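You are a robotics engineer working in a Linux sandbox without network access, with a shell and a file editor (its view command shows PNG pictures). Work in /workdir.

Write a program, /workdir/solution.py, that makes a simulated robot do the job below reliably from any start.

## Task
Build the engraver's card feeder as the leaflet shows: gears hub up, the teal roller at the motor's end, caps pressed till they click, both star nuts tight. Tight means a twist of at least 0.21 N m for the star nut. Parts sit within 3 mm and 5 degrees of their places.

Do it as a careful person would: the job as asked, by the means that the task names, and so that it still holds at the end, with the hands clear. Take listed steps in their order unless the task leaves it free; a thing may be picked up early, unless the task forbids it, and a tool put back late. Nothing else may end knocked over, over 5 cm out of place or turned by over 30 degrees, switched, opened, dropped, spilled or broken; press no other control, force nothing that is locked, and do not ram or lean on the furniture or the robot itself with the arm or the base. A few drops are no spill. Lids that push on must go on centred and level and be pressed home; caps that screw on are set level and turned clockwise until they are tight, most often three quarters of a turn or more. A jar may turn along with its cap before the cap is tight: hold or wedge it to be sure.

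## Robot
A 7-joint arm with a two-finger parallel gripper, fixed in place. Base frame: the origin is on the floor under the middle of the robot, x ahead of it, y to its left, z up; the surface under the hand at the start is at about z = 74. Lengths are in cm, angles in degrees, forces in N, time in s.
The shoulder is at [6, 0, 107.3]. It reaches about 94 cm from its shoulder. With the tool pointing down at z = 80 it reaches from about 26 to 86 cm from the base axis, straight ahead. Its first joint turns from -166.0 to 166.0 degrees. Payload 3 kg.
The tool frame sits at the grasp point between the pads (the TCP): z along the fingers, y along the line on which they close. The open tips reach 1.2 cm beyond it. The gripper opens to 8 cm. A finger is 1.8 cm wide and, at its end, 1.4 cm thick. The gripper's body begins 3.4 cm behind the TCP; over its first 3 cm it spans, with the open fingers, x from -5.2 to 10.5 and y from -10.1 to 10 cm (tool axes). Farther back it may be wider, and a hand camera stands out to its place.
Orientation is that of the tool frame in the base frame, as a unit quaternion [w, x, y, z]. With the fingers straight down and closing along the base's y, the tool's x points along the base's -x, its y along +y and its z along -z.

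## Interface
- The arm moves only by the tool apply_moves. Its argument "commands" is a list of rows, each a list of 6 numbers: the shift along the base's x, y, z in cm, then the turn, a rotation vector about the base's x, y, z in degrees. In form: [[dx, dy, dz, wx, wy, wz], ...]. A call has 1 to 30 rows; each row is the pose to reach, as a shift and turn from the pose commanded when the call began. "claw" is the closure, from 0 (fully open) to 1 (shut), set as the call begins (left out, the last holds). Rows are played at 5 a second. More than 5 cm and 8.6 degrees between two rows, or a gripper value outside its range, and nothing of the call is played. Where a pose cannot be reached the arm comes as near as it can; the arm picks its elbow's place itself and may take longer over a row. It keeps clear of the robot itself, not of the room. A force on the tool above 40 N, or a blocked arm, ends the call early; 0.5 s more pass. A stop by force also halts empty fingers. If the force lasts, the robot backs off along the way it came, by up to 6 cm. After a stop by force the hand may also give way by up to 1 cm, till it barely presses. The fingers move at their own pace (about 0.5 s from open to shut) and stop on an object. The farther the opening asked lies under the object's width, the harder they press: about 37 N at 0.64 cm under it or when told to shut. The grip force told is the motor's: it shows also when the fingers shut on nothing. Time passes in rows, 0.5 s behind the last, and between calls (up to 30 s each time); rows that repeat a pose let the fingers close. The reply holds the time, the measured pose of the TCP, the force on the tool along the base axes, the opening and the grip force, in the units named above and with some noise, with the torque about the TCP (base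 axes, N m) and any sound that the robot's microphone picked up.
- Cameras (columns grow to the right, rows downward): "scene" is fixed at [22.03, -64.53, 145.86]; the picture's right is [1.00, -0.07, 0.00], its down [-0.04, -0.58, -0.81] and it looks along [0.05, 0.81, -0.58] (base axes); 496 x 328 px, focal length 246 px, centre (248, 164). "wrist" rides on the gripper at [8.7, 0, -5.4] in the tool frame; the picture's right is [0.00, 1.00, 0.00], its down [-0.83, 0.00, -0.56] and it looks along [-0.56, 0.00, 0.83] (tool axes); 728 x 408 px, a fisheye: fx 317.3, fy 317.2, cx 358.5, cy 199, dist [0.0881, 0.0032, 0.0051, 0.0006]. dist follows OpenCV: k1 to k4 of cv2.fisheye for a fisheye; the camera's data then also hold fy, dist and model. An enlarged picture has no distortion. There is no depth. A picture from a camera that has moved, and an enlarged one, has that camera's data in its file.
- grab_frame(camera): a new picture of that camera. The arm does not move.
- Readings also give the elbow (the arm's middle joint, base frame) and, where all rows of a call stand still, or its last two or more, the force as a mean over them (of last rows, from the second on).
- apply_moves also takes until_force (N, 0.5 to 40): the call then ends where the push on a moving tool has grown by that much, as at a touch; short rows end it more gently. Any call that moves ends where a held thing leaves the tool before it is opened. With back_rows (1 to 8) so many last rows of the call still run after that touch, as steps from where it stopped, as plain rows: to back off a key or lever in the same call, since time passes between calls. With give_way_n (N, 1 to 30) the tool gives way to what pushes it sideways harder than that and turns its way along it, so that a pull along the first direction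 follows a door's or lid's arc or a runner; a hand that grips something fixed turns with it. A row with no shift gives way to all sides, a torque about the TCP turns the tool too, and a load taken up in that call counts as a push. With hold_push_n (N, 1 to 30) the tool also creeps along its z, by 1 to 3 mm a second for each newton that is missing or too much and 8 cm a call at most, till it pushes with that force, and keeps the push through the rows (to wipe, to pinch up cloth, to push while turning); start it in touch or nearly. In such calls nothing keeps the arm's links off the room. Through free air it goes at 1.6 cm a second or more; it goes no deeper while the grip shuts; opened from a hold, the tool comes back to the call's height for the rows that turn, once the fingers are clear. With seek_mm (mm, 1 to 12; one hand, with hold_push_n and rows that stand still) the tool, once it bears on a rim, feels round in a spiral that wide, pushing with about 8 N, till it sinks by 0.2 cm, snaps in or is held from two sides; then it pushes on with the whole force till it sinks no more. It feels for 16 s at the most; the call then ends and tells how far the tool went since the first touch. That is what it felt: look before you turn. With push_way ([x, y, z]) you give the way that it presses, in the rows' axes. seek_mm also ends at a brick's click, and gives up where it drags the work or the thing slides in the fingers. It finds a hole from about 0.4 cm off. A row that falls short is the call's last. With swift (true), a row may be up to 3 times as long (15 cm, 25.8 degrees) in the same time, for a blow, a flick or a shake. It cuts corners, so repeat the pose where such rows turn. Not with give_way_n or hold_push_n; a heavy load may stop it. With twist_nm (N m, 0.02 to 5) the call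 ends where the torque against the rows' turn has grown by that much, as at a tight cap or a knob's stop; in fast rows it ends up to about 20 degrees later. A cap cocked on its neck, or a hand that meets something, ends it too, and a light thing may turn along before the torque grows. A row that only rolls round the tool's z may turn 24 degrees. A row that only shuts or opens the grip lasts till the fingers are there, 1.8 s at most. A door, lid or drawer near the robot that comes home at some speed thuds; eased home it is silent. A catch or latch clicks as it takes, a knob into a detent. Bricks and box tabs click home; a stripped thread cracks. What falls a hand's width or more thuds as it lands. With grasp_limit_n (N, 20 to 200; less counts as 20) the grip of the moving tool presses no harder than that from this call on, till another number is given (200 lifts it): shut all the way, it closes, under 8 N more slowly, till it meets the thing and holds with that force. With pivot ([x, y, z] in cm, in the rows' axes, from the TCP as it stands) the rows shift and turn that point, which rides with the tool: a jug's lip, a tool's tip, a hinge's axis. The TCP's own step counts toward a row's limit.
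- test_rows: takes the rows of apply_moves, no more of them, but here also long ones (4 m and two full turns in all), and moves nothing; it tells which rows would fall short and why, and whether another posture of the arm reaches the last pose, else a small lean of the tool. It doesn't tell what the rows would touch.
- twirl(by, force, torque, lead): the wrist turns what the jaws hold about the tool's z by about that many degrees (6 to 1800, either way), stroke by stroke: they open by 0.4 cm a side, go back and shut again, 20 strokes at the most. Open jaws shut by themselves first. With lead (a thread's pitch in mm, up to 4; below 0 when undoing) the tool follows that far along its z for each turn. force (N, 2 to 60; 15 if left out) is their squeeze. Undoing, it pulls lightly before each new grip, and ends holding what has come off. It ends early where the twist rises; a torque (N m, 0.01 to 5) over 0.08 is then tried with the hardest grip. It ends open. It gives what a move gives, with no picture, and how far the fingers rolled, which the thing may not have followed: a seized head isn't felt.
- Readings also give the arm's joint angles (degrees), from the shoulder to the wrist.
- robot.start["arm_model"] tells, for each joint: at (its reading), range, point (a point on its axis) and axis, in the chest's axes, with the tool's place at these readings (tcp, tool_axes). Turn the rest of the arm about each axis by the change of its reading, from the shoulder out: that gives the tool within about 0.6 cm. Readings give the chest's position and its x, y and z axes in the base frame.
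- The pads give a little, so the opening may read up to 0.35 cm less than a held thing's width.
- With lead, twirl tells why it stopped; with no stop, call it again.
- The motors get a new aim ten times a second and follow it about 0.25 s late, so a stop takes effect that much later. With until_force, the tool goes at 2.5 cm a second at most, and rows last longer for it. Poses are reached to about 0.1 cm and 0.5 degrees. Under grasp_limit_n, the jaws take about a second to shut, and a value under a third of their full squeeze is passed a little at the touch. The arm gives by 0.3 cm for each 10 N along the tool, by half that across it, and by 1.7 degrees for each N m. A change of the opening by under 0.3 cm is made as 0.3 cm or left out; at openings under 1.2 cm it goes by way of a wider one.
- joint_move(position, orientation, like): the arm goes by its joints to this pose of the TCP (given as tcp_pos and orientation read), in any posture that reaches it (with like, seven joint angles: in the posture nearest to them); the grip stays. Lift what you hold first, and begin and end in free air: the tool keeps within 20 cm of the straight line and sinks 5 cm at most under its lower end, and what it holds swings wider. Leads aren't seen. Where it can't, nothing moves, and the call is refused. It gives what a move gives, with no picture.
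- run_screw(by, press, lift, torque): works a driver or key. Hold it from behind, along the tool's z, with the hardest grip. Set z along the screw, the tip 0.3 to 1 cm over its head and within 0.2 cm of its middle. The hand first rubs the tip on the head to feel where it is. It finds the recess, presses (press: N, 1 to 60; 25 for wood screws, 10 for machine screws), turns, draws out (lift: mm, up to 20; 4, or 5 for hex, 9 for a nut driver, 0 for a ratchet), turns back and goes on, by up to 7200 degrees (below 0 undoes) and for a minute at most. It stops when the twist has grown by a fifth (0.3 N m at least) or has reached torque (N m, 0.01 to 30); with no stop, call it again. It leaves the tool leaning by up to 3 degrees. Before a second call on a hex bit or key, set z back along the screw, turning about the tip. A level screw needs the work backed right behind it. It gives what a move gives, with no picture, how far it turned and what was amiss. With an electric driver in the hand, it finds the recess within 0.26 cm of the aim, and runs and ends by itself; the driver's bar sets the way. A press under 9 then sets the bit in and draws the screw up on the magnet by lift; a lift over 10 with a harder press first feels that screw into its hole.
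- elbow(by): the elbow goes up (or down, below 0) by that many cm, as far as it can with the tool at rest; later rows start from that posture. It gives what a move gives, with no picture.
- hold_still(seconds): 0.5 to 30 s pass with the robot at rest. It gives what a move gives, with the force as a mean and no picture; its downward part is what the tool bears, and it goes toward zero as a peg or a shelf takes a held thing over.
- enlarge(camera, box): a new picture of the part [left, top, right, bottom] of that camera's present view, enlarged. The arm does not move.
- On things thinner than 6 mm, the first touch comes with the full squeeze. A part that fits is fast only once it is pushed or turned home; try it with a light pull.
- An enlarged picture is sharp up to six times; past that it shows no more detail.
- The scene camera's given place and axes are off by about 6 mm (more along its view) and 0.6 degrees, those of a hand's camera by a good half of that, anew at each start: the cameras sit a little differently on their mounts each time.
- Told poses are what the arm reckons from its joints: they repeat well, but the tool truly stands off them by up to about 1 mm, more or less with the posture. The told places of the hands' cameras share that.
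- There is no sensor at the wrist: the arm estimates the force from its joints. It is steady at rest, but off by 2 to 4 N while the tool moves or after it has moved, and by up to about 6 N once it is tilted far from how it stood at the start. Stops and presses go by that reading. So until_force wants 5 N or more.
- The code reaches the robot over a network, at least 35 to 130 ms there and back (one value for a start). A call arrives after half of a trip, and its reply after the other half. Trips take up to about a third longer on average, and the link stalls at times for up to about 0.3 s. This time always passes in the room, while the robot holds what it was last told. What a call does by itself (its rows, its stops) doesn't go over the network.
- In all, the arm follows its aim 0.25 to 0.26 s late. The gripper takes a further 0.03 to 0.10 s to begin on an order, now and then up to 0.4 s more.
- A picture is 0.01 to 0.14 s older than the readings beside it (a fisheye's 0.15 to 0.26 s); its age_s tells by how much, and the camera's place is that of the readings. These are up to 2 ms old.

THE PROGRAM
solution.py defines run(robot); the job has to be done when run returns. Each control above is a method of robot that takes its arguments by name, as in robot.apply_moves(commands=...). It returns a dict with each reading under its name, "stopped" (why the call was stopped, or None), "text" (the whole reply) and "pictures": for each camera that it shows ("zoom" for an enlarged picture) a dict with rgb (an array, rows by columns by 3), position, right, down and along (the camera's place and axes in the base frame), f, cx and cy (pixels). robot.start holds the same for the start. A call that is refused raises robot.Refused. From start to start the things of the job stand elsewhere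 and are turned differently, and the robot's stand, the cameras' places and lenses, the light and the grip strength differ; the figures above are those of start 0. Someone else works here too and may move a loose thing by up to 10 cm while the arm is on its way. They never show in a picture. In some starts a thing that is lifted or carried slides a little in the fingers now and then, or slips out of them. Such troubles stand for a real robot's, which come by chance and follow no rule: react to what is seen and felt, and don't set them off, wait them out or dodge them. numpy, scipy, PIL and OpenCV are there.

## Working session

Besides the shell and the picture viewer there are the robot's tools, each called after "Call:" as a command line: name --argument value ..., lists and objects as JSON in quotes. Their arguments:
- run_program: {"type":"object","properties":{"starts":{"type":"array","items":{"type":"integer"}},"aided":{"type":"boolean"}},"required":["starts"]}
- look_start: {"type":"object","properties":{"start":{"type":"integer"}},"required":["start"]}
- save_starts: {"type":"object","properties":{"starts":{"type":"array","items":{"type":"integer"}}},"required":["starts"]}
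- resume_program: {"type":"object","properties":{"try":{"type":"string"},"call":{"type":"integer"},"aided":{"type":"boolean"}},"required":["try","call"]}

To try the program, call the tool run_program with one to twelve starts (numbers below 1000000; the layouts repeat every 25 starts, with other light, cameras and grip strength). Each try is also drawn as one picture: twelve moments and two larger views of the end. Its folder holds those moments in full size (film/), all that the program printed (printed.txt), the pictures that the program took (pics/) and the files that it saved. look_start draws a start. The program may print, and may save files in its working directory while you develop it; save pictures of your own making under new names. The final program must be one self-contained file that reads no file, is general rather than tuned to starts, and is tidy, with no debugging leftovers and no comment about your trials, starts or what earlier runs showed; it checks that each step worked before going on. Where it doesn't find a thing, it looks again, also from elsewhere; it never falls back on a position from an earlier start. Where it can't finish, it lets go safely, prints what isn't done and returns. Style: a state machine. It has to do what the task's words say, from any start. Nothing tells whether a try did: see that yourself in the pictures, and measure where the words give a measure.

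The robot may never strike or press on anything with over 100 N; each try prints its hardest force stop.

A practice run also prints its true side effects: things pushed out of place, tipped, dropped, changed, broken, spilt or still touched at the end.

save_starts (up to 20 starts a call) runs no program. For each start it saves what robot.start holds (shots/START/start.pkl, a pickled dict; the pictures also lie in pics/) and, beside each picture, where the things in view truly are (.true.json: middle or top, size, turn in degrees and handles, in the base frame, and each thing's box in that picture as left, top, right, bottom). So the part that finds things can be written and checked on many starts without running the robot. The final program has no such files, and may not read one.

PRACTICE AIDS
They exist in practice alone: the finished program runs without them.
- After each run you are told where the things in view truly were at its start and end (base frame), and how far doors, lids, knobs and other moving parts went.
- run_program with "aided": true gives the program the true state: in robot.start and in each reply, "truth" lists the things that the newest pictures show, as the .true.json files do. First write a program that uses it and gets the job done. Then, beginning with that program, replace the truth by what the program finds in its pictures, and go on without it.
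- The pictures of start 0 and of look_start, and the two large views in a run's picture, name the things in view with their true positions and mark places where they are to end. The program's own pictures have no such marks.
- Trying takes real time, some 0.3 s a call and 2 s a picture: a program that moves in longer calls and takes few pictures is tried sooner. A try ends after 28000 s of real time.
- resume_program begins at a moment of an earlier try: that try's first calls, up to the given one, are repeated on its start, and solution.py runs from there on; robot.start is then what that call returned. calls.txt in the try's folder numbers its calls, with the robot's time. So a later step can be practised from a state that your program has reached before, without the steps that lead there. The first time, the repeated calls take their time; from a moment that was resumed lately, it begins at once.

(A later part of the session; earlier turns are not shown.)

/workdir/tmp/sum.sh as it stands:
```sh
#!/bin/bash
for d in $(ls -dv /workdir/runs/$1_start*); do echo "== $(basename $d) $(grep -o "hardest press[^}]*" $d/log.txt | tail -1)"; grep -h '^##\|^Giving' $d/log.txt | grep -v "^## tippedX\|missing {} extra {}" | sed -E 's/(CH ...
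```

```bash
cd /workdir && tmp/sum.sh 045 2>&1 | tail -60; grep -c "is built" runs/045_*/log.txt; grep -h "left the tool" runs/045_*/log.txt | cut -c1-160
```

```text
== 045_start186 
19 star nut c492: CHO LOC GRA LOC SEARCH@439 take ALI THR SCR CHE TIG CHE TIG CHE
END done 20 calls 545 real 3916 grip 29.6 CHO
== 045_start187 
2 drive gear c91: CHO LOC GRA LOC LOC GRA CAR ALI THR REL CHE
END done 20 calls 544 real 4055 grip 34.9 CHO
== 045_start188 
7 drive roller c194: fit PRE CHE
19 star nut c508: take SET_DOWN@447 take ALI THR SCR CHE TIG CHE TIG CHE
END done 20 calls 560 real 3867 grip 32.9 CHO
== 045_start189 
20 star nut c549: take SET_DOWN@490 take ALI THR SCR CHE TIG CHE TIG CHE
END done 20 calls 550 real 4036 grip 44.6 CHO
== 045_start190 
20 star nut c547: take SET_DOWN@488 take ALI THR SCR CHE TIG CHE TIG CHE
END done 20 calls 548 real 3973 grip 44.8 CHO
== 045_start191 
8 drive roller c220: CHO LOC GRA LOC SEARCH@196 fit
END done 20 calls 552 real 4086 grip 39.7 CHO
== 045_start192 
END done 20 calls 536 real 4029 grip 25.7 CHO
== 045_start193 
4 idler gear c136: CHO LOC GRA LOC SEARCH@112 fit
END done 20 calls 545 real 4180 grip 36.7 CHO
== 045_start194 
17 cap c435: take ALI CAR ALI SET_DOWN@399 fit PRE CHE
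18 bearing bar c474: take SET_DOWN@444 fit
END done 20 calls 576 real 4269 grip 27.8 CHO
== 045_start197 
18 bearing bar c456: take SET_DOWN@423 fit
END done 20 calls 561 real 4157 grip 28.8 CHO
== 045_start198 
5 idler gear c149: take ALI CAR ALI CAR ALI THR REL CHE
20 star nut c558: take SET_DOWN@495 take ALI CAR ALI THR SCR CHE TIG CHE TIG CHE
END done 20 calls 559 real 4165 grip 38.9 CHO
== 045_start199 
END done 20 calls 532 real 4013 grip 42.8 CHO
runs/045_start186/log.txt:1
runs/045_start187/log.txt:1
runs/045_start188/log.txt:1
runs/045_start189/log.txt:1
runs/045_start190/log.txt:1
runs/045_start191/log.txt:1
runs/045_start192/log.txt:1
runs/045_start193/log.txt:1
runs/045_start194/log.txt:1
runs/045_start197/log.txt:1
runs/045_start198/log.txt:1
runs/045_start199/log.txt:1
```

```bash
cd /workdir; wc -l src/*.py; cat build.sh
```

```text
  337 src/a_geom.py
  498 src/b_vision.py
  528 src/c_arm.py
  503 src/d_main.py
 1866 total
#!/bin/bash
# ./build.sh            -> clean solution.py ;  ./build.sh dev ["python line" ...] -> with dev patch
cd /workdir
python3 - "$@" <<'P'
import sys
parts=[open(f'src/{n}.py').read().strip('\n') for n in ('a_geom','b_vision','c_arm','d_main')]
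s='\n\n\n'.join(parts)+'\n'
if len(sys.argv)>1:
    s+=open('tmp/dev.py').read()
    for a in sys.argv[2:]:
        if '@' in a and '=' not in a:
            import pickle
            run,call=a.split('@'); f=open(f'runs/{run}/snaps.pkl','rb'); ds=[]
            try:
                while True: ds.append(pickle.load(f))
            except EOFError: pass
            d=[d for d in ds if d['call']==int(call)][0]; print('resume at',d['state'],d['call'],'done',d['done'])
            s+=f"_RESUME='{pickle.dumps(d).hex()}'\n"
        elif a.endswith('.py'): s+=open(a).read()
        else: s+=a+'\n'
compile(s,'solution.py','exec'); open('solution.py','w').write(s)
P
```

```bash
cd /workdir; tail -70 runs/045_start198/log.txt | cut -c1-200
```

```text
  c501 t926 apply 4 {'claw': 0.0} -> [58.31, 23.47, 98.36] F[1.4, 0.2, 1.3] w7.99 g0.1 q3 -12 q7 -2   
   v106 small star nu 0.98
CHOOSE star nut at the far end c503
LOCATE  c503
  c504 t932 apply 5 {'claw': 0.0} -> [64.01, 26.07, 83.86] F[0.5, 0.5, 3.5] w7.99 g0.2 q3 -6 q7 -34   
   v107 small star nu 0.93
GRASP  c506
  c507 t936 apply 2 {'claw': np.float64(0.45)} -> [64.02, 26.17, 78.79] F[0.9, 0.2, 1.5] w4.39 g0.1 q3 -6 q7 -34   
  c508 t938 apply 4 {'until_force': 12} -> [64.0, 26.2, 75.66] F[0.4, 0.7, 3.4] w4.39 g0.0 q3 -5 q7 -34   
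  c509 t939 apply 1 {'claw': 1.0} -> [63.99, 26.19, 75.65] F[0.6, 0.7, 3.1] w2.81 g38.3 q3 -5 q7 -34   
  c510 t940 apply 2 {} -> [63.93, 26.17, 78.66] F[2.3, 0.0, 1.7] w2.81 g38.1 q3 -5 q7 -34   
CARRY  c510
  c511 t944 apply 10 {} -> [56.21, 41.29, 85.48] F[1.4, -1.8, 2.1] w2.81 g37.9 q3 -6 q7 -12   
ALIGN  c511
   v108 fit chassis 0.77 [50.46 48.26 74.15] yaw -46.6 lean 0.2 moved [-0.035 -0.03   0.146][0.07 0.19 0.22]
   v109 held star nut 0.79 [56.17 41.23 83.81] yaw 48.5 lean 0.4 local [0.05  0.018 1.669] exp [ 6.500e-02 -1.000e-03  1.659e+00]
CARRY  c514
  c515 t949 apply 9 {} -> [56.18, 41.28, 85.67] F[1.0, -0.8, 1.8] w2.81 g38.4 q3 7 q7 -70   
ALIGN  c515
   v110 fit chassis 0.98 [50.53 48.30 74.01] yaw -46.6 lean 0.1 moved [0.022 0.086 0.01 ][-0.04  0.1   0.01]
   v111 held star nut 0.81 [56.16 41.24 84.03] yaw 113.3 lean 0.4 local [0.054 0.034 1.651] exp [0.05  0.018 1.669]
THREAD  c518
  c519 t953 apply 1 {} -> [56.25, 41.32, 85.55] F[0.9, -0.9, 1.4] w2.81 g38.5 q3 7 q7 -70   
  c520 t954 apply 1 {'until_force': 12} -> [56.25, 41.34, 84.16] F[1.0, -0.1, 1.7] w2.81 g37.7 q3 7 q7 -70   
  c521 t956 apply 6 {'until_force': 8} -> [56.22, 41.32, 83.11] F[1.5, -0.6, 0.3] w2.81 g38.1 q3 5 q7 -71   
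  c522 t958 apply 6 {'until_force': 8} -> [56.22, 41.32, 83.11] F[2.2, 0.4, 2.3] w2.81 g38.2 q3 5 q7 -70 stopped in row 6: the force on the tool changed by as much as was aske  
SCREW  c522
  c523 t998 twirl 0 {'by': 720.0, 'force': 20, 'torque': 0.2, 'lead': 1.25} -> [56.29, 41.25, 82.9] F[0.5, -0.5, 0.9] w4.46 g0.0 q3 -14 q7 99  {'fingers rolled': 720.0, 'strokes': 5} 
  c524 t999 apply 1 {'until_force': 10} -> [56.26, 41.36, 82.93] F[1.1, -1.1, 0.5] w4.46 g0.0 q3 -14 q7 99   
  c525 t1049 twirl 0 {'by': 720.0, 'force': 20, 'torque': 0.2, 'lead': 1.25} -> [56.26, 41.19, 82.58] F[0.6, 0.5, 3.4] w4.46 g0.1 q3 -10 q7 101  {'fingers rolled': 720.0, 'strokes': 5} 
  c526 t1050 apply 1 {'until_force': 10} -> [56.26, 41.3, 82.6] F[0.7, -0.4, 2.8] w4.46 g0.0 q3 -10 q7 101   
  c527 t1099 twirl 0 {'by': 720.0, 'force': 20, 'torque': 0.2, 'lead': 1.25} -> [56.25, 41.16, 82.33] F[0.9, -0.3, 2.3] w4.42 g0.1 q3 -9 q7 102  {'fingers rolled': 720.0, 'strokes': 5} 
  c528 t1100 apply 1 {'until_force': 10} -> [56.23, 41.29, 82.35] F[1.1, -1.0, 1.7] w4.42 g0.0 q3 -9 q7 102   
  c529 t1121 twirl 0 {'by': 427.94, 'force': 20, 'torque': 0.2, 'lead': 1.25} -> [56.2, 41.3, 82.38] F[2.0, -0.1, 1.6] w4.36 g0.0 q3 21 q7 -41 the twist at the wrist rose to the torque asked for {'fin
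  c530 t1122 apply 1 {} -> [56.16, 41.24, 84.92] F[1.5, 0.5, 1.0] w4.36 g0.1 q3 22 q7 -42   
  c531 t1123 apply 1 {} -> [56.19, 41.27, 84.94] F[1.6, 0.7, 1.6] w4.36 g0.1 q3 22 q7 -42   
CHECK  c531
  c532 t1124 apply 1 {'claw': 0.0} -> [56.19, 41.27, 84.94] F[1.8, 0.5, 1.5] w7.99 g0.1 q3 22 q7 -42   
   v112 pin star nut 0.92 [56.15 41.23 80.74] yaw -13.0 lean 0.2 moved [-0.018 -0.109  0.057][-1.000e-02  4.000e-02  3.354e+01]
TIGHTEN  c534
  c535 t1127 apply 8 {} -> [56.14, 41.29, 108.0] F[-0.2, 0.0, 0.8] w7.99 g0.0 q3 28 q7 -48   
  c536 t1129 joint 0 {'position': [56.14, 41.29, 108.0], 'orientation': [0.001, 0.724, -0.69, -0.003], 'like': [39.471258208718865, 19.6, 0.0, 93.5, 0.0, 66.9, -53.27962272501054]} -> [56.12, 41.32, 1
  c537 t1130 apply 1 {'claw': 0.8} -> [56.13, 41.31, 107.99] F[0.0, 1.6, 1.8] w1.62 g0.0 q3 1 q7 -53   
  c538 t1132 apply 6 {} -> [56.26, 41.21, 84.98] F[1.4, -1.7, 1.3] w1.62 g0.1 q3 0 q7 -53   
  c539 t1133 apply 3 {'until_force': 8} -> [56.14, 41.23, 83.71] F[0.5, -0.7, 2.4] w1.62 g0.1 q3 1 q7 -53   
  c540 t1136 apply 16 {'until_force': 8} -> [56.14, 41.25, 83.53] F[0.3, -0.7, 3.5] w1.62 g0.2 q3 1 q7 -53 stopped in row 10: the force on the tool changed by as much as was ask  
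  c541 t1138 apply 8 {'hold_push_n': 30} -> [56.19, 41.25, 83.53] F[-5.5, -7.1, 29.3] w1.72 g3.4 q3 1 q7 -53   T[-0.02, 0.3, 0.22]
  c542 t1143 apply 21 {'hold_push_n': 30} -> [56.38, 40.94, 83.51] F[-3.8, -11.8, 30.3] w1.58 g0.0 q3 -6 q7 -18   T[-0.11, 0.29, 0.45]
  c543 t1144 apply 4 {} -> [56.16, 41.18, 84.57] F[1.3, 1.3, 2.9] w1.62 g0.0 q3 -6 q7 -17   
  c544 t1145 apply 1 {} -> [56.15, 41.22, 84.96] F[1.8, 0.9, 1.7] w1.62 g0.1 q3 -6 q7 -17   
CHECK  c544
  c545 t1146 apply 1 {'claw': 0.0} -> [56.15, 41.21, 84.96] F[2.0, 0.7, 1.8] w7.95 g0.1 q3 -6 q7 -17   
   v113 pin star nut 0.87 [56.20 41.23 80.71] yaw -27.6 lean 0.1 moved [ 0.018 -0.069  0.023][ 1.400e-01 -1.000e-02  1.892e+01]
TIGHTEN  c547
  c548 t1149 apply 1 {'claw': 0.8} -> [56.15, 41.21, 84.96] F[2.1, 0.9, 1.8] w1.62 g0.0 q3 -6 q7 -17   
  c549 t1150 apply 1 {} -> [56.15, 41.21, 84.96] F[2.2, 0.6, 1.7] w1.62 g0.0 q3 -6 q7 -17   
  c550 t1151 apply 3 {'until_force': 8} -> [56.23, 41.25, 83.66] F[1.2, 1.0, 3.0] w1.62 g0.1 q3 -6 q7 -17   
  c551 t1154 apply 16 {'until_force': 8} -> [56.21, 41.25, 83.49] F[1.9, 1.1, 2.5] w1.62 g0.0 q3 -6 q7 -17 stopped in row 10: the force on the tool changed by as much as was ask  
  c552 t1156 apply 8 {'hold_push_n': 30} -> [56.23, 41.24, 83.49] F[-7.8, -6.8, 30.1] w1.62 g0.0 q3 -6 q7 -17   T[-0.29, 0.16, 0.02]
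  c553 t1161 apply 20 {'hold_push_n': 30} -> [56.66, 41.36, 83.53] F[-0.1, -4.2, 32.7] w1.68 g1.8 q3 -13 q7 19   T[-0.47, 0.1, 0.34]
  c554 t1162 apply 4 {} -> [56.18, 41.3, 84.37] F[-0.7, -0.3, 0.6] w1.62 g0.0 q3 -13 q7 19   
  c555 t1163 apply 1 {} -> [56.22, 41.27, 85.0] F[0.0, 0.1, 0.9] w1.62 g0.1 q3 -13 q7 20   
CHECK  c555
  c556 t1164 apply 1 {'claw': 0.0} -> [56.21, 41.27, 84.99] F[-0.1, 0.1, 0.6] w7.99 g0.0 q3 -13 q7 20   
   v114 pin star nut 0.86 [56.21 41.25 80.69] yaw -29.2 lean 0.1 moved [ 0.018 -0.053  0.002][ 1.400e-01 -1.000e-02  1.732e+01]
## 20 star nut c558: CHO LOC GRA CAR SET_DOWN@495 SEARCH@499 CHO LOC GRA CAR ALI CAR ALI THR SCR CHE TIG CHE TIG CHE
CHOOSE  c558
  c559 t1167 apply 4 {} -> [56.13, 41.27, 94.02] F[0.5, -0.5, 0.9] w7.99 g0.0 q3 -14 q7 22   
The card feeder is built.
## END done 20 calls 559 real 4165 grip 38.9 CHO
```

```bash
cd /workdir && cat src/d_main.py
```

```text
# ---------------------------------------------------------------- the job

CARRY_HEIGHT = 3.0       # of a carried part over the table
FREE_Z = 108.0           # from here up the hand is clear of everything
SURVEY_Z = 118.0
SWEEPS = ((38, 0), (50, 12), (38, -12))     # radius of the hand's arc, and shift of its stops along it
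CHASSIS_VIEWS = ((-60, 10), (0, 28), (70, 10), (150, 20))     # twist and pitch of the hand
NUT_LEAD = 1.25          # mm
PATIENCE = 20            # visits to one state for one part


class State(Enum):
    SURVEY = auto()      # find the chassis and the leaflet
    CALIBRATE = auto()   # find the camera's error on its mount, then the loose parts
    CHOOSE = auto()      # pick the part for the next step of the leaflet
    SEARCH = auto()      # look for a part that is not where it was
    LOCATE = auto()      # look at the part from close by
    DRAG = auto()        # draw a part that has fallen beside something into the open
    GRASP = auto()
    CARRY = auto()
    SET_DOWN = auto()    # put the part back on the table, upright, to take it anew
    ALIGN = auto()       # measure the chassis and the held part from over the pin
    THREAD = auto()      # lower the part onto its pin
    SCREW = auto()       # run a star nut down its thread
    RELEASE = auto()
    CHECK = auto()       # see how the part sits
    PRESS = auto()       # click a cap home, or push down a part that sticks
    TIGHTEN = auto()     # give a star nut its last twist
    FINISH = auto()


class Builder:
    def __init__(self, robot):
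        self.arm, self.bench = Arm(robot), Bench()
        self.todo = leaflet_jobs()
        self.views = []                          # of the last sweep over the table
        self.leaflet_view = None
        self.part = None                         # the part in work, as it was last seen
        self.hold = self.target = None           # its pose in the hand, and where that is to take it
        self.last_place = None                   # where a missing part was last known to be
        self.yaw_before_twist = None
        self.visits = Counter()                  # to each state, since the last part was fitted
        self.searches = 0                        # for the part in work, with no clue to its place

    @property
    def job(self):
        return self.todo[0]

    def run(self):
        state = State.SURVEY
        while state is not State.FINISH:
            state = self.step(state)
        self.finish()

    def step(self, state):
        self.visits[state] += 1
        if self.visits[state] > PATIENCE:
            print(f"Giving up: the step '{state.name.lower()}' keeps failing.")
            return State.FINISH
        try:
            return getattr(self, state.name.lower())()
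        except self.arm.robot.Refused:
            return state

    # ---- moving and looking

    def travel(self, target, opening=None):
        """Takes the tool to the target, over whatever is in the way. Tells whether it got there."""
        arm = self.arm
        held = self.hold.solids(sway=10) if self.hold else []
        solids = fingers(round(max(opening or 0, arm.opening), 1)).solids + HAND_BODY + held
        options = {} if opening is None else {"claw": 1 - opening / FULL_OPENING}
        for retry in (False, True):
            self.straighten_elbow(30 if arm.tool[2, 3] > FREE_Z - 12 else 65)
            corners = self.bench.route(arm.aim, drawn_in(target), solids, low=self.hold is not None, level=retry)
            if arm.follow(in_steps(corners, 2.2 if self.hold else 4.5), **options):
                return True
            if self.hold and arm.empty():
                break
            self.rise_to(arm.tool[2, 3] + 2)
        return False

    def straighten_elbow(self, limit):
        if self.arm.elbow_swing() > limit:
            self.rise_to(FREE_Z)
            self.arm.straighten()

    def rise_to(self, z):
        if z > self.arm.aim[2, 3]:
            self.arm.move(raised(self.arm.aim, z - self.arm.aim[2, 3]), 1.5 if self.hold else 3.0)

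    def rise_over_chassis(self):
        self.rise_to(TABLE_Z + POST_TOP + 1.7 + TIP)

    def sweep(self, number):
        """Takes a wide picture of the table and one of its far side from each of six places."""
        radius, offset = SWEEPS[number % len(SWEEPS)]
        azimuths = np.arange(-45, 106, 30) + offset
        if azimuth_of(place_of(self.arm.tool)) > azimuths.mean():
            azimuths = azimuths[::-1]
        self.rise_to(FREE_Z)
        self.views = []
        for azimuth in azimuths:
            self.travel(hand(polar(radius, azimuth, SURVEY_Z), azimuth), FULL_OPENING)
            whole_depth = [polar(r, azimuth, TABLE_Z) for r in (radius - 6, 93)]
            far_side = [polar(r, azimuth + aside, TABLE_Z) for r in (48, 92) for aside in (-16, 16)]
            self.views += [self.arm.look(whole_depth), self.arm.look(far_side)]

    def take_stock(self, views, middle, half, sought=None):
        """Puts what these views show in place of what was thought to lie there, and gives what they show.

        The sought kind of part is found even if it has tipped over, or has fallen onto the chassis or the deck.
        """
        bench = self.bench
        found = []
        for view in views:
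            view.screens += bench.fixtures() + bench.on_chassis()
            area = (middle, half) if len(views) == 1 else view.area()
            found += find_small_parts(view, bench.table, *area,
                                      lambda shape, place: shape is sought and bench.open_table(place))
        wanted = [job.shape for job in self.todo]
        plates = [find_plate(views, bench.table, shape, middle, half + 10, shape is sought)
                  for shape in PLATES if shape in wanted]
        found = distinct(thing for thing in found if not thing.tipped() or bench.open_table(thing.middle()))
        found += [thing for thing in plates if thing]

        def outdated(thing):
            if thing.shape in PLATES:
                return any(other.shape is thing.shape for other in found)
            in_area = np.abs(thing.pose[:2, 3] - middle[:2]).max() < half - 3
            in_view = in_area and any(view.sees(thing.skin()).mean() > 0.9 for view in views)
            return in_view or any(apart(thing.pose, other.pose) < 1.5 for other in found)

        kept = [thing for thing in bench.loose if not outdated(thing)]
        at_hand = sum(thing.shape is sought and thing.score > 0.75 for thing in kept + found)
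        if sought in SMALL_PARTS and at_hand < wanted.count(sought):
            fallen = []
            for base in [bench.chassis] + [thing for thing in kept + found + bench.on_chassis() if thing.shape is DECK]:
                fallen += find_on_top(best_view(views, base), bench.table, middle, half, sought, base)
            found += sorted(distinct(fallen), key=bench.sought_in_vain)[:1]
        bench.loose = [thing for thing in kept if not outdated(thing)] + found
        return found

    def still_holding(self):
        if not self.arm.empty():
            return True
        self.hold, self.last_place = None, place_of(self.arm.tool)
        return False

    def measure_hold(self):
        """Updates how the part sits between the jaws. Tells whether it was seen well."""
        arm, hold = self.arm, self.hold
        view = arm.look(Thing(hold.shape, arm.tool @ hold.local).skin())
        fit = fit_held(view, hold.shape, arm.tool @ hold.local)
        seen = fit.score > (0.83 - 0.03 * self.visits[State.GRASP] if hold.shape in PLATES else 0.55)
        if seen:
            hold.local = inverse(arm.tool) @ fit.pose
        return seen

    def measure_chassis(self, screens=()):
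        """Updates the chassis' pose from where the hand is. Tells whether it was seen well."""
        bench = self.bench
        view = self.arm.look(bench.chassis.skin(), bench.on_chassis() + list(screens))
        level = upright((*bench.chassis.pose[:2, 3], TABLE_Z), yaw_of(bench.chassis.pose))
        spread = (1, 1, 0.05, 0.1, 0.1, 3)
        fit = view.fit(CHASSIS, level, spread, 0.15)
        if fit.score < 0.6:
            fit = fit_flat(view, CHASSIS, level, spread)
        if fit.score >= 0.6:
            bench.chassis.pose = fit.pose
        return fit.score >= 0.6

    def find_chassis_again(self):
        bench, arm = self.bench, self.arm
        middle = place_of(bench.chassis.pose)
        self.travel(arm.aimed(middle, 36, azimuth_of(middle), 15))
        view = arm.look(middle + ring(24, 0)[0], [bench.leaflet])
        found = find_chassis([view])
        if found:
            bench.chassis = found[0]

    # ---- finding the way about

    def survey(self):
        bench, attempt = self.bench, self.visits[State.SURVEY]
        self.sweep(attempt - 1)
        found = find_chassis(self.views[::2])
        if found is None:
            return State.SURVEY
        bench.chassis, bench.table = found
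        spot = spot_leaflet(self.views[::2], bench.table, place_of(bench.chassis.pose))
        azimuth = azimuth_of(place_of(spot.pose))
        self.travel(hand(polar(42, azimuth, SURVEY_Z), azimuth, -15))
        corners = mapped(spot.pose, [(x, y, 0) for x in (-4, 30) for y in (-26, 26)])
        self.leaflet_view = self.arm.look(corners, [bench.chassis])
        bench.leaflet = fit_leaflet(self.leaflet_view, spot.pose)
        return State.CALIBRATE if bench.leaflet.score > 0.7 - 0.1 * attempt else State.SURVEY

    def calibrate(self):
        bench, arm = self.bench, self.arm
        views, fits = [], []
        for twist, pitch in CHASSIS_VIEWS:
            middle = mapped(bench.chassis.pose, (0, 0, 2.5))
            self.travel(arm.aimed(middle, 30, azimuth_of(middle) + twist, pitch))
            view = arm.look(bench.chassis.skin())
            fit = fit_flat(view, CHASSIS, bench.chassis.pose, (1, 1, 0.5, 0.5, 0.5, 5))
            if fit.score > 0.7:
                views.append(view)
                fits.append(fit)
        if len(fits) < 3:
            return State.SURVEY
        arm.mount_error, bench.chassis.pose = solve_mount_error(views, fits)
        for view in self.views + [self.leaflet_view]:
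            view.pose = view.told @ arm.mount_error
        bench.leaflet = fit_leaflet(self.leaflet_view, bench.leaflet.pose)
        self.take_stock(self.views, *WORK_AREA)
        bench.outline, bench.bare = map_table(self.views, bench.table)
        plates = [thing for shape in PLATES for thing in bench.loose if thing.shape is shape]
        if len(plates) == 2:
            deck, bar = (thing.pose for thing in plates)
            side = np.sign(mapped(inverse(deck), place_of(bar))[1])
            bench.rest = Thing(REST, upright((*deck[:2, 3], TABLE_Z), yaw_of(deck) + 90 - 90 * side))
        return State.CHOOSE

    # ---- fetching a part

    def choose(self):
        if not self.todo:
            return State.FINISH
        bench = self.bench

        def rank(thing):
            out_of_the_way = thing.skin()[:, 2].min() < TABLE_Z + 0.7
            doubt = max(0.0, 0.85 - thing.score) + 0.05 * thing.tipped()
            return bench.sought_in_vain(thing), out_of_the_way, doubt, apart(thing.pose, bench.chassis.pose)

        parts = sorted((thing for thing in bench.loose if thing.shape is self.job.shape), key=rank)
        self.part = next((thing for thing in parts if bench.grasps(thing) or bench.drag_way(thing)), None)
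        return State.LOCATE if self.part else State.SEARCH

    def search(self):
        """Looks where the part was lost, and then by turns at the chassis and over the whole table."""
        if self.last_place is not None:
            self.look_around(self.last_place, 22)
            self.last_place = None
            return State.CHOOSE
        self.searches += 1
        if self.searches > 4 * len(SWEEPS):
            print(f"Giving up: no {self.job.shape.name} is to be found where the hand can take it.")
            return State.FINISH
        if self.searches % 2:
            twist, pitch = CHASSIS_VIEWS[self.searches // 2 % len(CHASSIS_VIEWS)]
            self.look_around(place_of(self.bench.chassis.pose), 15, twist, pitch)
        else:
            self.sweep(self.searches // 2)
            self.take_stock(self.views, *WORK_AREA, self.job.shape)
        return State.CHOOSE

    def look_around(self, place, half, twist=0, pitch=10):
        middle = np.r_[place[:2], TABLE_Z]
        self.rise_over_chassis()
        self.travel(self.arm.aimed(middle, 34, azimuth_of(middle) + twist, pitch), FULL_OPENING)
        self.take_stock([self.arm.look(middle + ring(half, 0)[0])], middle, half, self.job.shape)

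    def clear_view(self, preferred):
        """The preferred tool pose, or another one if something hides the part in work from there."""
        arm, middle, things = self.arm, self.part.middle(), self.bench.fixtures() + self.bench.on_chassis()
        points = self.part.skin() + (0, 0, 0.15)
        others = [arm.aimed(middle, 26, azimuth_of(middle) + twist, pitch)
                  for twist in (0, 60, -60, 120) for pitch in (30, 15)]
        return min([preferred, *filter(reachable, others)],
                   key=lambda tool: max(0.08, screened(place_of(tool @ arm.mount), points, things).mean()))

    def locate(self):
        bench, shape, middle = self.bench, self.job.shape, self.part.middle()
        grasp = bench.best_grasp(self.job, self.part)
        if grasp is None:
            grasp = hand(middle + (0, 0, 4), azimuth_of(middle))
        tool, half = (raised(grasp, 17), 13) if shape in PLATES else (self.clear_view(raised(grasp, 8)), 6)
        self.travel(tool, FULL_OPENING)
        found = self.take_stock([self.arm.look(middle + ring(half, 0)[0])], middle, half + 3, shape)
        bench.loose = [thing for thing in bench.loose if thing is not self.part]
        found = [thing for thing in found if thing.shape is shape]
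        if not found:
            bench.blanks.append(self.part.pose)
            bench.misses.append(grasp)
            if self.part.tipped() or self.part.score < 0.8:
                return State.CHOOSE
            self.last_place = middle
            return State.SEARCH
        self.part = min(found, key=lambda thing: apart(thing.pose, self.part.pose) + 40 * max(0.0, 0.85 - thing.score))
        return State.GRASP if np.linalg.norm(self.part.middle() - middle) < 3 else State.LOCATE

    def drag(self):
        arm, way = self.arm, self.bench.drag_way(self.part)
        if way is None:
            return State.CHOOSE
        above = self.travel(raised(way[0], CARRY_HEIGHT), drag_opening(self.part.shape))
        close = above and arm.move(raised(way[0], 0.8), 0.8, until_force=12)
        touching = close and not arm.move(raised(way[0], -0.6), 0.1, until_force=6)
        if touching:
            level = [raised(p, arm.aim[2, 3] - p[2, 3]) for p in way]
            arm.follow(in_steps(level, 0.6), hold_push_n=10, push_way=[0, 0, -1])
        self.last_place = place_of(way[-1])
        return State.SEARCH

    def grasp(self):
        bench, arm = self.bench, self.arm
        grasp = bench.best_grasp(self.job, self.part)
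        if grasp is None:
            return State.DRAG
        planned = hold_in(grasp, self.part)
        if self.travel(raised(grasp, CARRY_HEIGHT), planned.gap()) and arm.move(grasp, 0.8, until_force=12):
            arm.jaws(0)
            self.hold = hold_in(arm.tool, self.part)
            # The jaws do not feel it if a long part has been moved along its length.
            if planned.fits(arm.opening) and (self.part.shape not in PLATES or self.measure_hold()):
                bench.loose.remove(self.part)
                self.rise_to(arm.aim[2, 3] + CARRY_HEIGHT)
                return State.CARRY
            self.hold = None
            arm.jaws(planned.gap())
        bench.misses.append(grasp)
        self.rise_to(grasp[2, 3] + CARRY_HEIGHT)
        return State.LOCATE

    def hover(self):
        """The tool pose that holds the part over its pin and over all the others."""
        z = self.bench.chassis.pose[2, 3] + max(self.job.pin_top + 1.8, POST_TOP + 0.8)
        return self.hold.tool_for(raised(self.target, z - self.target[2, 3]))

    def carry(self):
        if not self.still_holding():
            return State.SEARCH
        self.target = self.bench.placing(self.job, self.hold)
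        if self.target is None:
            return State.SET_DOWN
        tool = self.hover()
        if self.job.shape in PLATES:
            tool = raised(tool @ pose((0, 7, 0)), 3)
        self.travel(tool)
        return State.ALIGN if self.still_holding() else State.SEARCH

    def set_down(self):
        bench, arm, hold = self.bench, self.arm, self.hold
        tool = bench.parking(hold, place_of(arm.tool))
        if tool is None:
            return State.FINISH
        arrived = self.travel(raised(tool, CARRY_HEIGHT))
        if not self.still_holding():
            return State.SEARCH
        if not arrived:
            return State.SET_DOWN
        arm.move(tool, 0.4, until_force=6)
        arm.jaws(hold.gap())
        middle = Thing(hold.shape, arm.tool @ hold.local).middle()
        self.hold, self.last_place = None, middle
        self.rise_to(arm.aim[2, 3] + CARRY_HEIGHT + 1)
        return State.SEARCH

    # ---- fitting it

    def align(self):
        bench, arm, job = self.bench, self.arm, self.job
        chassis_seen = self.measure_chassis([Thing(job.shape, arm.tool @ self.hold.local)])
        hold_seen = self.measure_hold()
        if not self.still_holding():
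            return State.CHECK
        if not hold_seen:
            return State.CARRY if self.visits[State.ALIGN] % 2 else State.SET_DOWN
        if not chassis_seen:
            self.find_chassis_again()
            return State.CARRY
        self.target = bench.placing(job, self.hold, heading_of(arm.tool))
        if self.target is None:
            return State.SET_DOWN
        turned = np.linalg.norm(step_to(arm.tool, self.hover())[3:]) > 20
        return State.CARRY if turned and self.visits[State.ALIGN] < 4 else State.THREAD

    def thread(self):
        arm, job = self.arm, self.job
        end = self.hold.tool_for(self.target)
        at_tip = raised(end, self.bench.chassis.pose[2, 3] + job.pin_top - self.target[2, 3])
        entered = False
        if self.travel(self.hover()) and arm.move(raised(at_tip, 0.4), 1.5, until_force=12):
            entered = arm.lower(raised(at_tip, -0.45), 0.15)
        if not self.still_holding():
            return State.CHECK
        if not entered:
            self.rise_to(self.hover()[2, 3])
            return State.CARRY
        if job.shape in (CAP, STAR_NUT):
            arm.move(raised(end, 0.1), 0.15, until_force=8)
        else:
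            arm.lower(raised(end, 0.1), 0.4)
        self.part = Thing(job.shape, arm.tool @ self.hold.local)
        return State.SCREW if job.shape is STAR_NUT and abs(self.hold.local[0, 3]) < 0.15 else State.RELEASE

    def screw(self):
        bench, arm = self.bench, self.arm
        if self.hold is None:
            gap = STAR_NUT.width + APPROACH_GAP
            grasp = bench.over(mapped(self.part.pose, (0, 0, STAR_NUT.grip_z)), gap, heading_of(arm.tool))
            self.travel(raised(grasp, 2), gap)
            arm.move(grasp, 0.4, until_force=10)
        self.hold = self.yaw_before_twist = None
        arm.screw_down(max(0.0, self.part.pose[2, 3] - bench.seat(self.job)[2, 3]), NUT_LEAD)
        self.rise_over_chassis()
        arm.unwind()
        return State.CHECK

    def release(self):
        self.arm.jaws(self.job.shape.width + RELEASE_GAP)
        self.hold = None
        self.rise_over_chassis()
        return State.CHECK

    def look_at_seat(self):
        """The part as it sits on its pin, or None if it is not seen there from any of three sides."""
        bench, arm, job = self.bench, self.arm, self.job
        for attempt in range(3):
            if attempt:
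                point = np.r_[bench.seat(job)[:2, 3], TABLE_Z + POST_TOP + 4]
                self.travel(bench.over(point, FULL_OPENING, heading_of(arm.tool) + 100), FULL_OPENING)
                self.measure_chassis()
            seat = bench.seat(job)
            points = np.r_[Thing(job.shape, seat).skin(), mapped(seat, ring(3, 1)[0])]
            view = arm.look(points, bench.on_chassis() + [bench.chassis])
            fit = fit_on_pin(view, job.shape, seat, job.pin_top - job.z)
            if fit.score > 0.55:
                return fit
        return None

    def check(self):
        bench, arm, job = self.bench, self.arm, self.job
        arm.jaws(FULL_OPENING)
        self.part = self.look_at_seat()
        if self.part is None:
            self.last_place = place_of(bench.seat(job))
            return State.SEARCH
        allowance = 0.22 + 0.05 * min(self.visits[State.PRESS] + self.visits[State.SCREW], 4)
        proud = self.part.pose[2, 3] - bench.seat(job)[2, 3] > allowance
        if job.shape is STAR_NUT:
            if self.yaw_before_twist is None:
                return State.SCREW if proud else State.TIGHTEN
            followed = wrapped(self.yaw_before_twist - yaw_of(self.part.pose) - 20, 60) + 20
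            if followed > 5:
                return State.SCREW if followed > 32 else State.TIGHTEN
        elif proud or job.shape is CAP and "snap" not in arm.sounds and self.visits[State.PRESS] < 3:
            return State.PRESS
        bench.fitted.append(self.todo.pop(0))
        bench.misses, bench.blanks = [], []
        self.visits, self.searches, self.yaw_before_twist = Counter(), 0, None
        arm.sounds.clear()
        return State.CHOOSE

    def touch_top(self, opening, offset=0.0):
        """Brings the finger tips down on the part in work."""
        arm, top = self.arm, mapped(self.part.pose, (offset, 0, self.part.shape.height))
        tool = self.bench.over(top, opening, heading_of(arm.tool))
        arm.jaws(opening)
        self.travel(raised(tool, 1.5))
        arm.move(raised(tool, 0.3), 0.6, until_force=8)
        return tool

    def press(self):
        shape = self.job.shape
        if shape is CAP:
            tool = self.touch_top(0.0)
            self.arm.move(raised(tool, -1.8), 0.1, until_force=28 if self.visits[State.PRESS] == 1 else 33)
        else:
            side = (-1) ** self.visits[State.PRESS]
            tool = self.touch_top(0.0, 2.8 * side) if shape in PLATES else self.touch_top(1.1)
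            self.arm.lower(raised(tool, self.bench.seat(self.job)[2, 3] - self.part.pose[2, 3]), 0.2)
        self.rise_over_chassis()
        return State.CHECK

    def tighten(self):
        """Turns the tips on the nut's top under 30 N. They slide at about 0.3 N m, more than a weak grip holds."""
        arm = self.arm
        self.straighten_elbow(10)
        tool = self.touch_top(1.6)
        arm.move(raised(tool, -0.8), 0.07, until_force=8)
        arm.follow([arm.aim] * 8, hold_push_n=30)
        arm.follow(in_steps([arm.aim, arm.aim @ pose(turn=(0, 0, 40))], 1, 2.0), hold_push_n=30)
        if arm.reply["contact_force"][2] > 22:
            self.yaw_before_twist = yaw_of(self.part.pose)
        arm.move(raised(arm.aim, 2.5), 0.8)
        self.rise_over_chassis()
        return State.CHECK

    def finish(self):
        if self.hold and self.still_holding():
            self.set_down()
        if self.hold:
            self.arm.move(raised(self.arm.aim, TABLE_Z + TIP - self.arm.aim[2, 3]), 0.4, until_force=6)
            self.arm.jaws(self.hold.gap())
        self.rise_to(TABLE_Z + 20)
        print("Not done: " + ", ".join(map(str, self.todo)) + "." if self.todo else "The card feeder is built.")


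def run(robot):
    Builder(robot).run()
```

```bash
cd /workdir && ./build.sh && python3 -c "import ast;ast.parse(open('solution.py').read())" && wc -l solution.py && grep -n "open(\|pickle\|_log\|imwrite\|truth" solution.py | head; md5sum solution.py; cp solution.py tmp/solution_final_candidate1.py; df -h /workdir | tail -1; free -m | head -2
```

```text
1869 solution.py
bfd664e75130a450cf36f313af0267e1  solution.py
/dev/vda        252G   12G   70G  15% /
               total        used        free      shared  buff/cache   available
Mem:            3984         402        3514          13         325        3582
```

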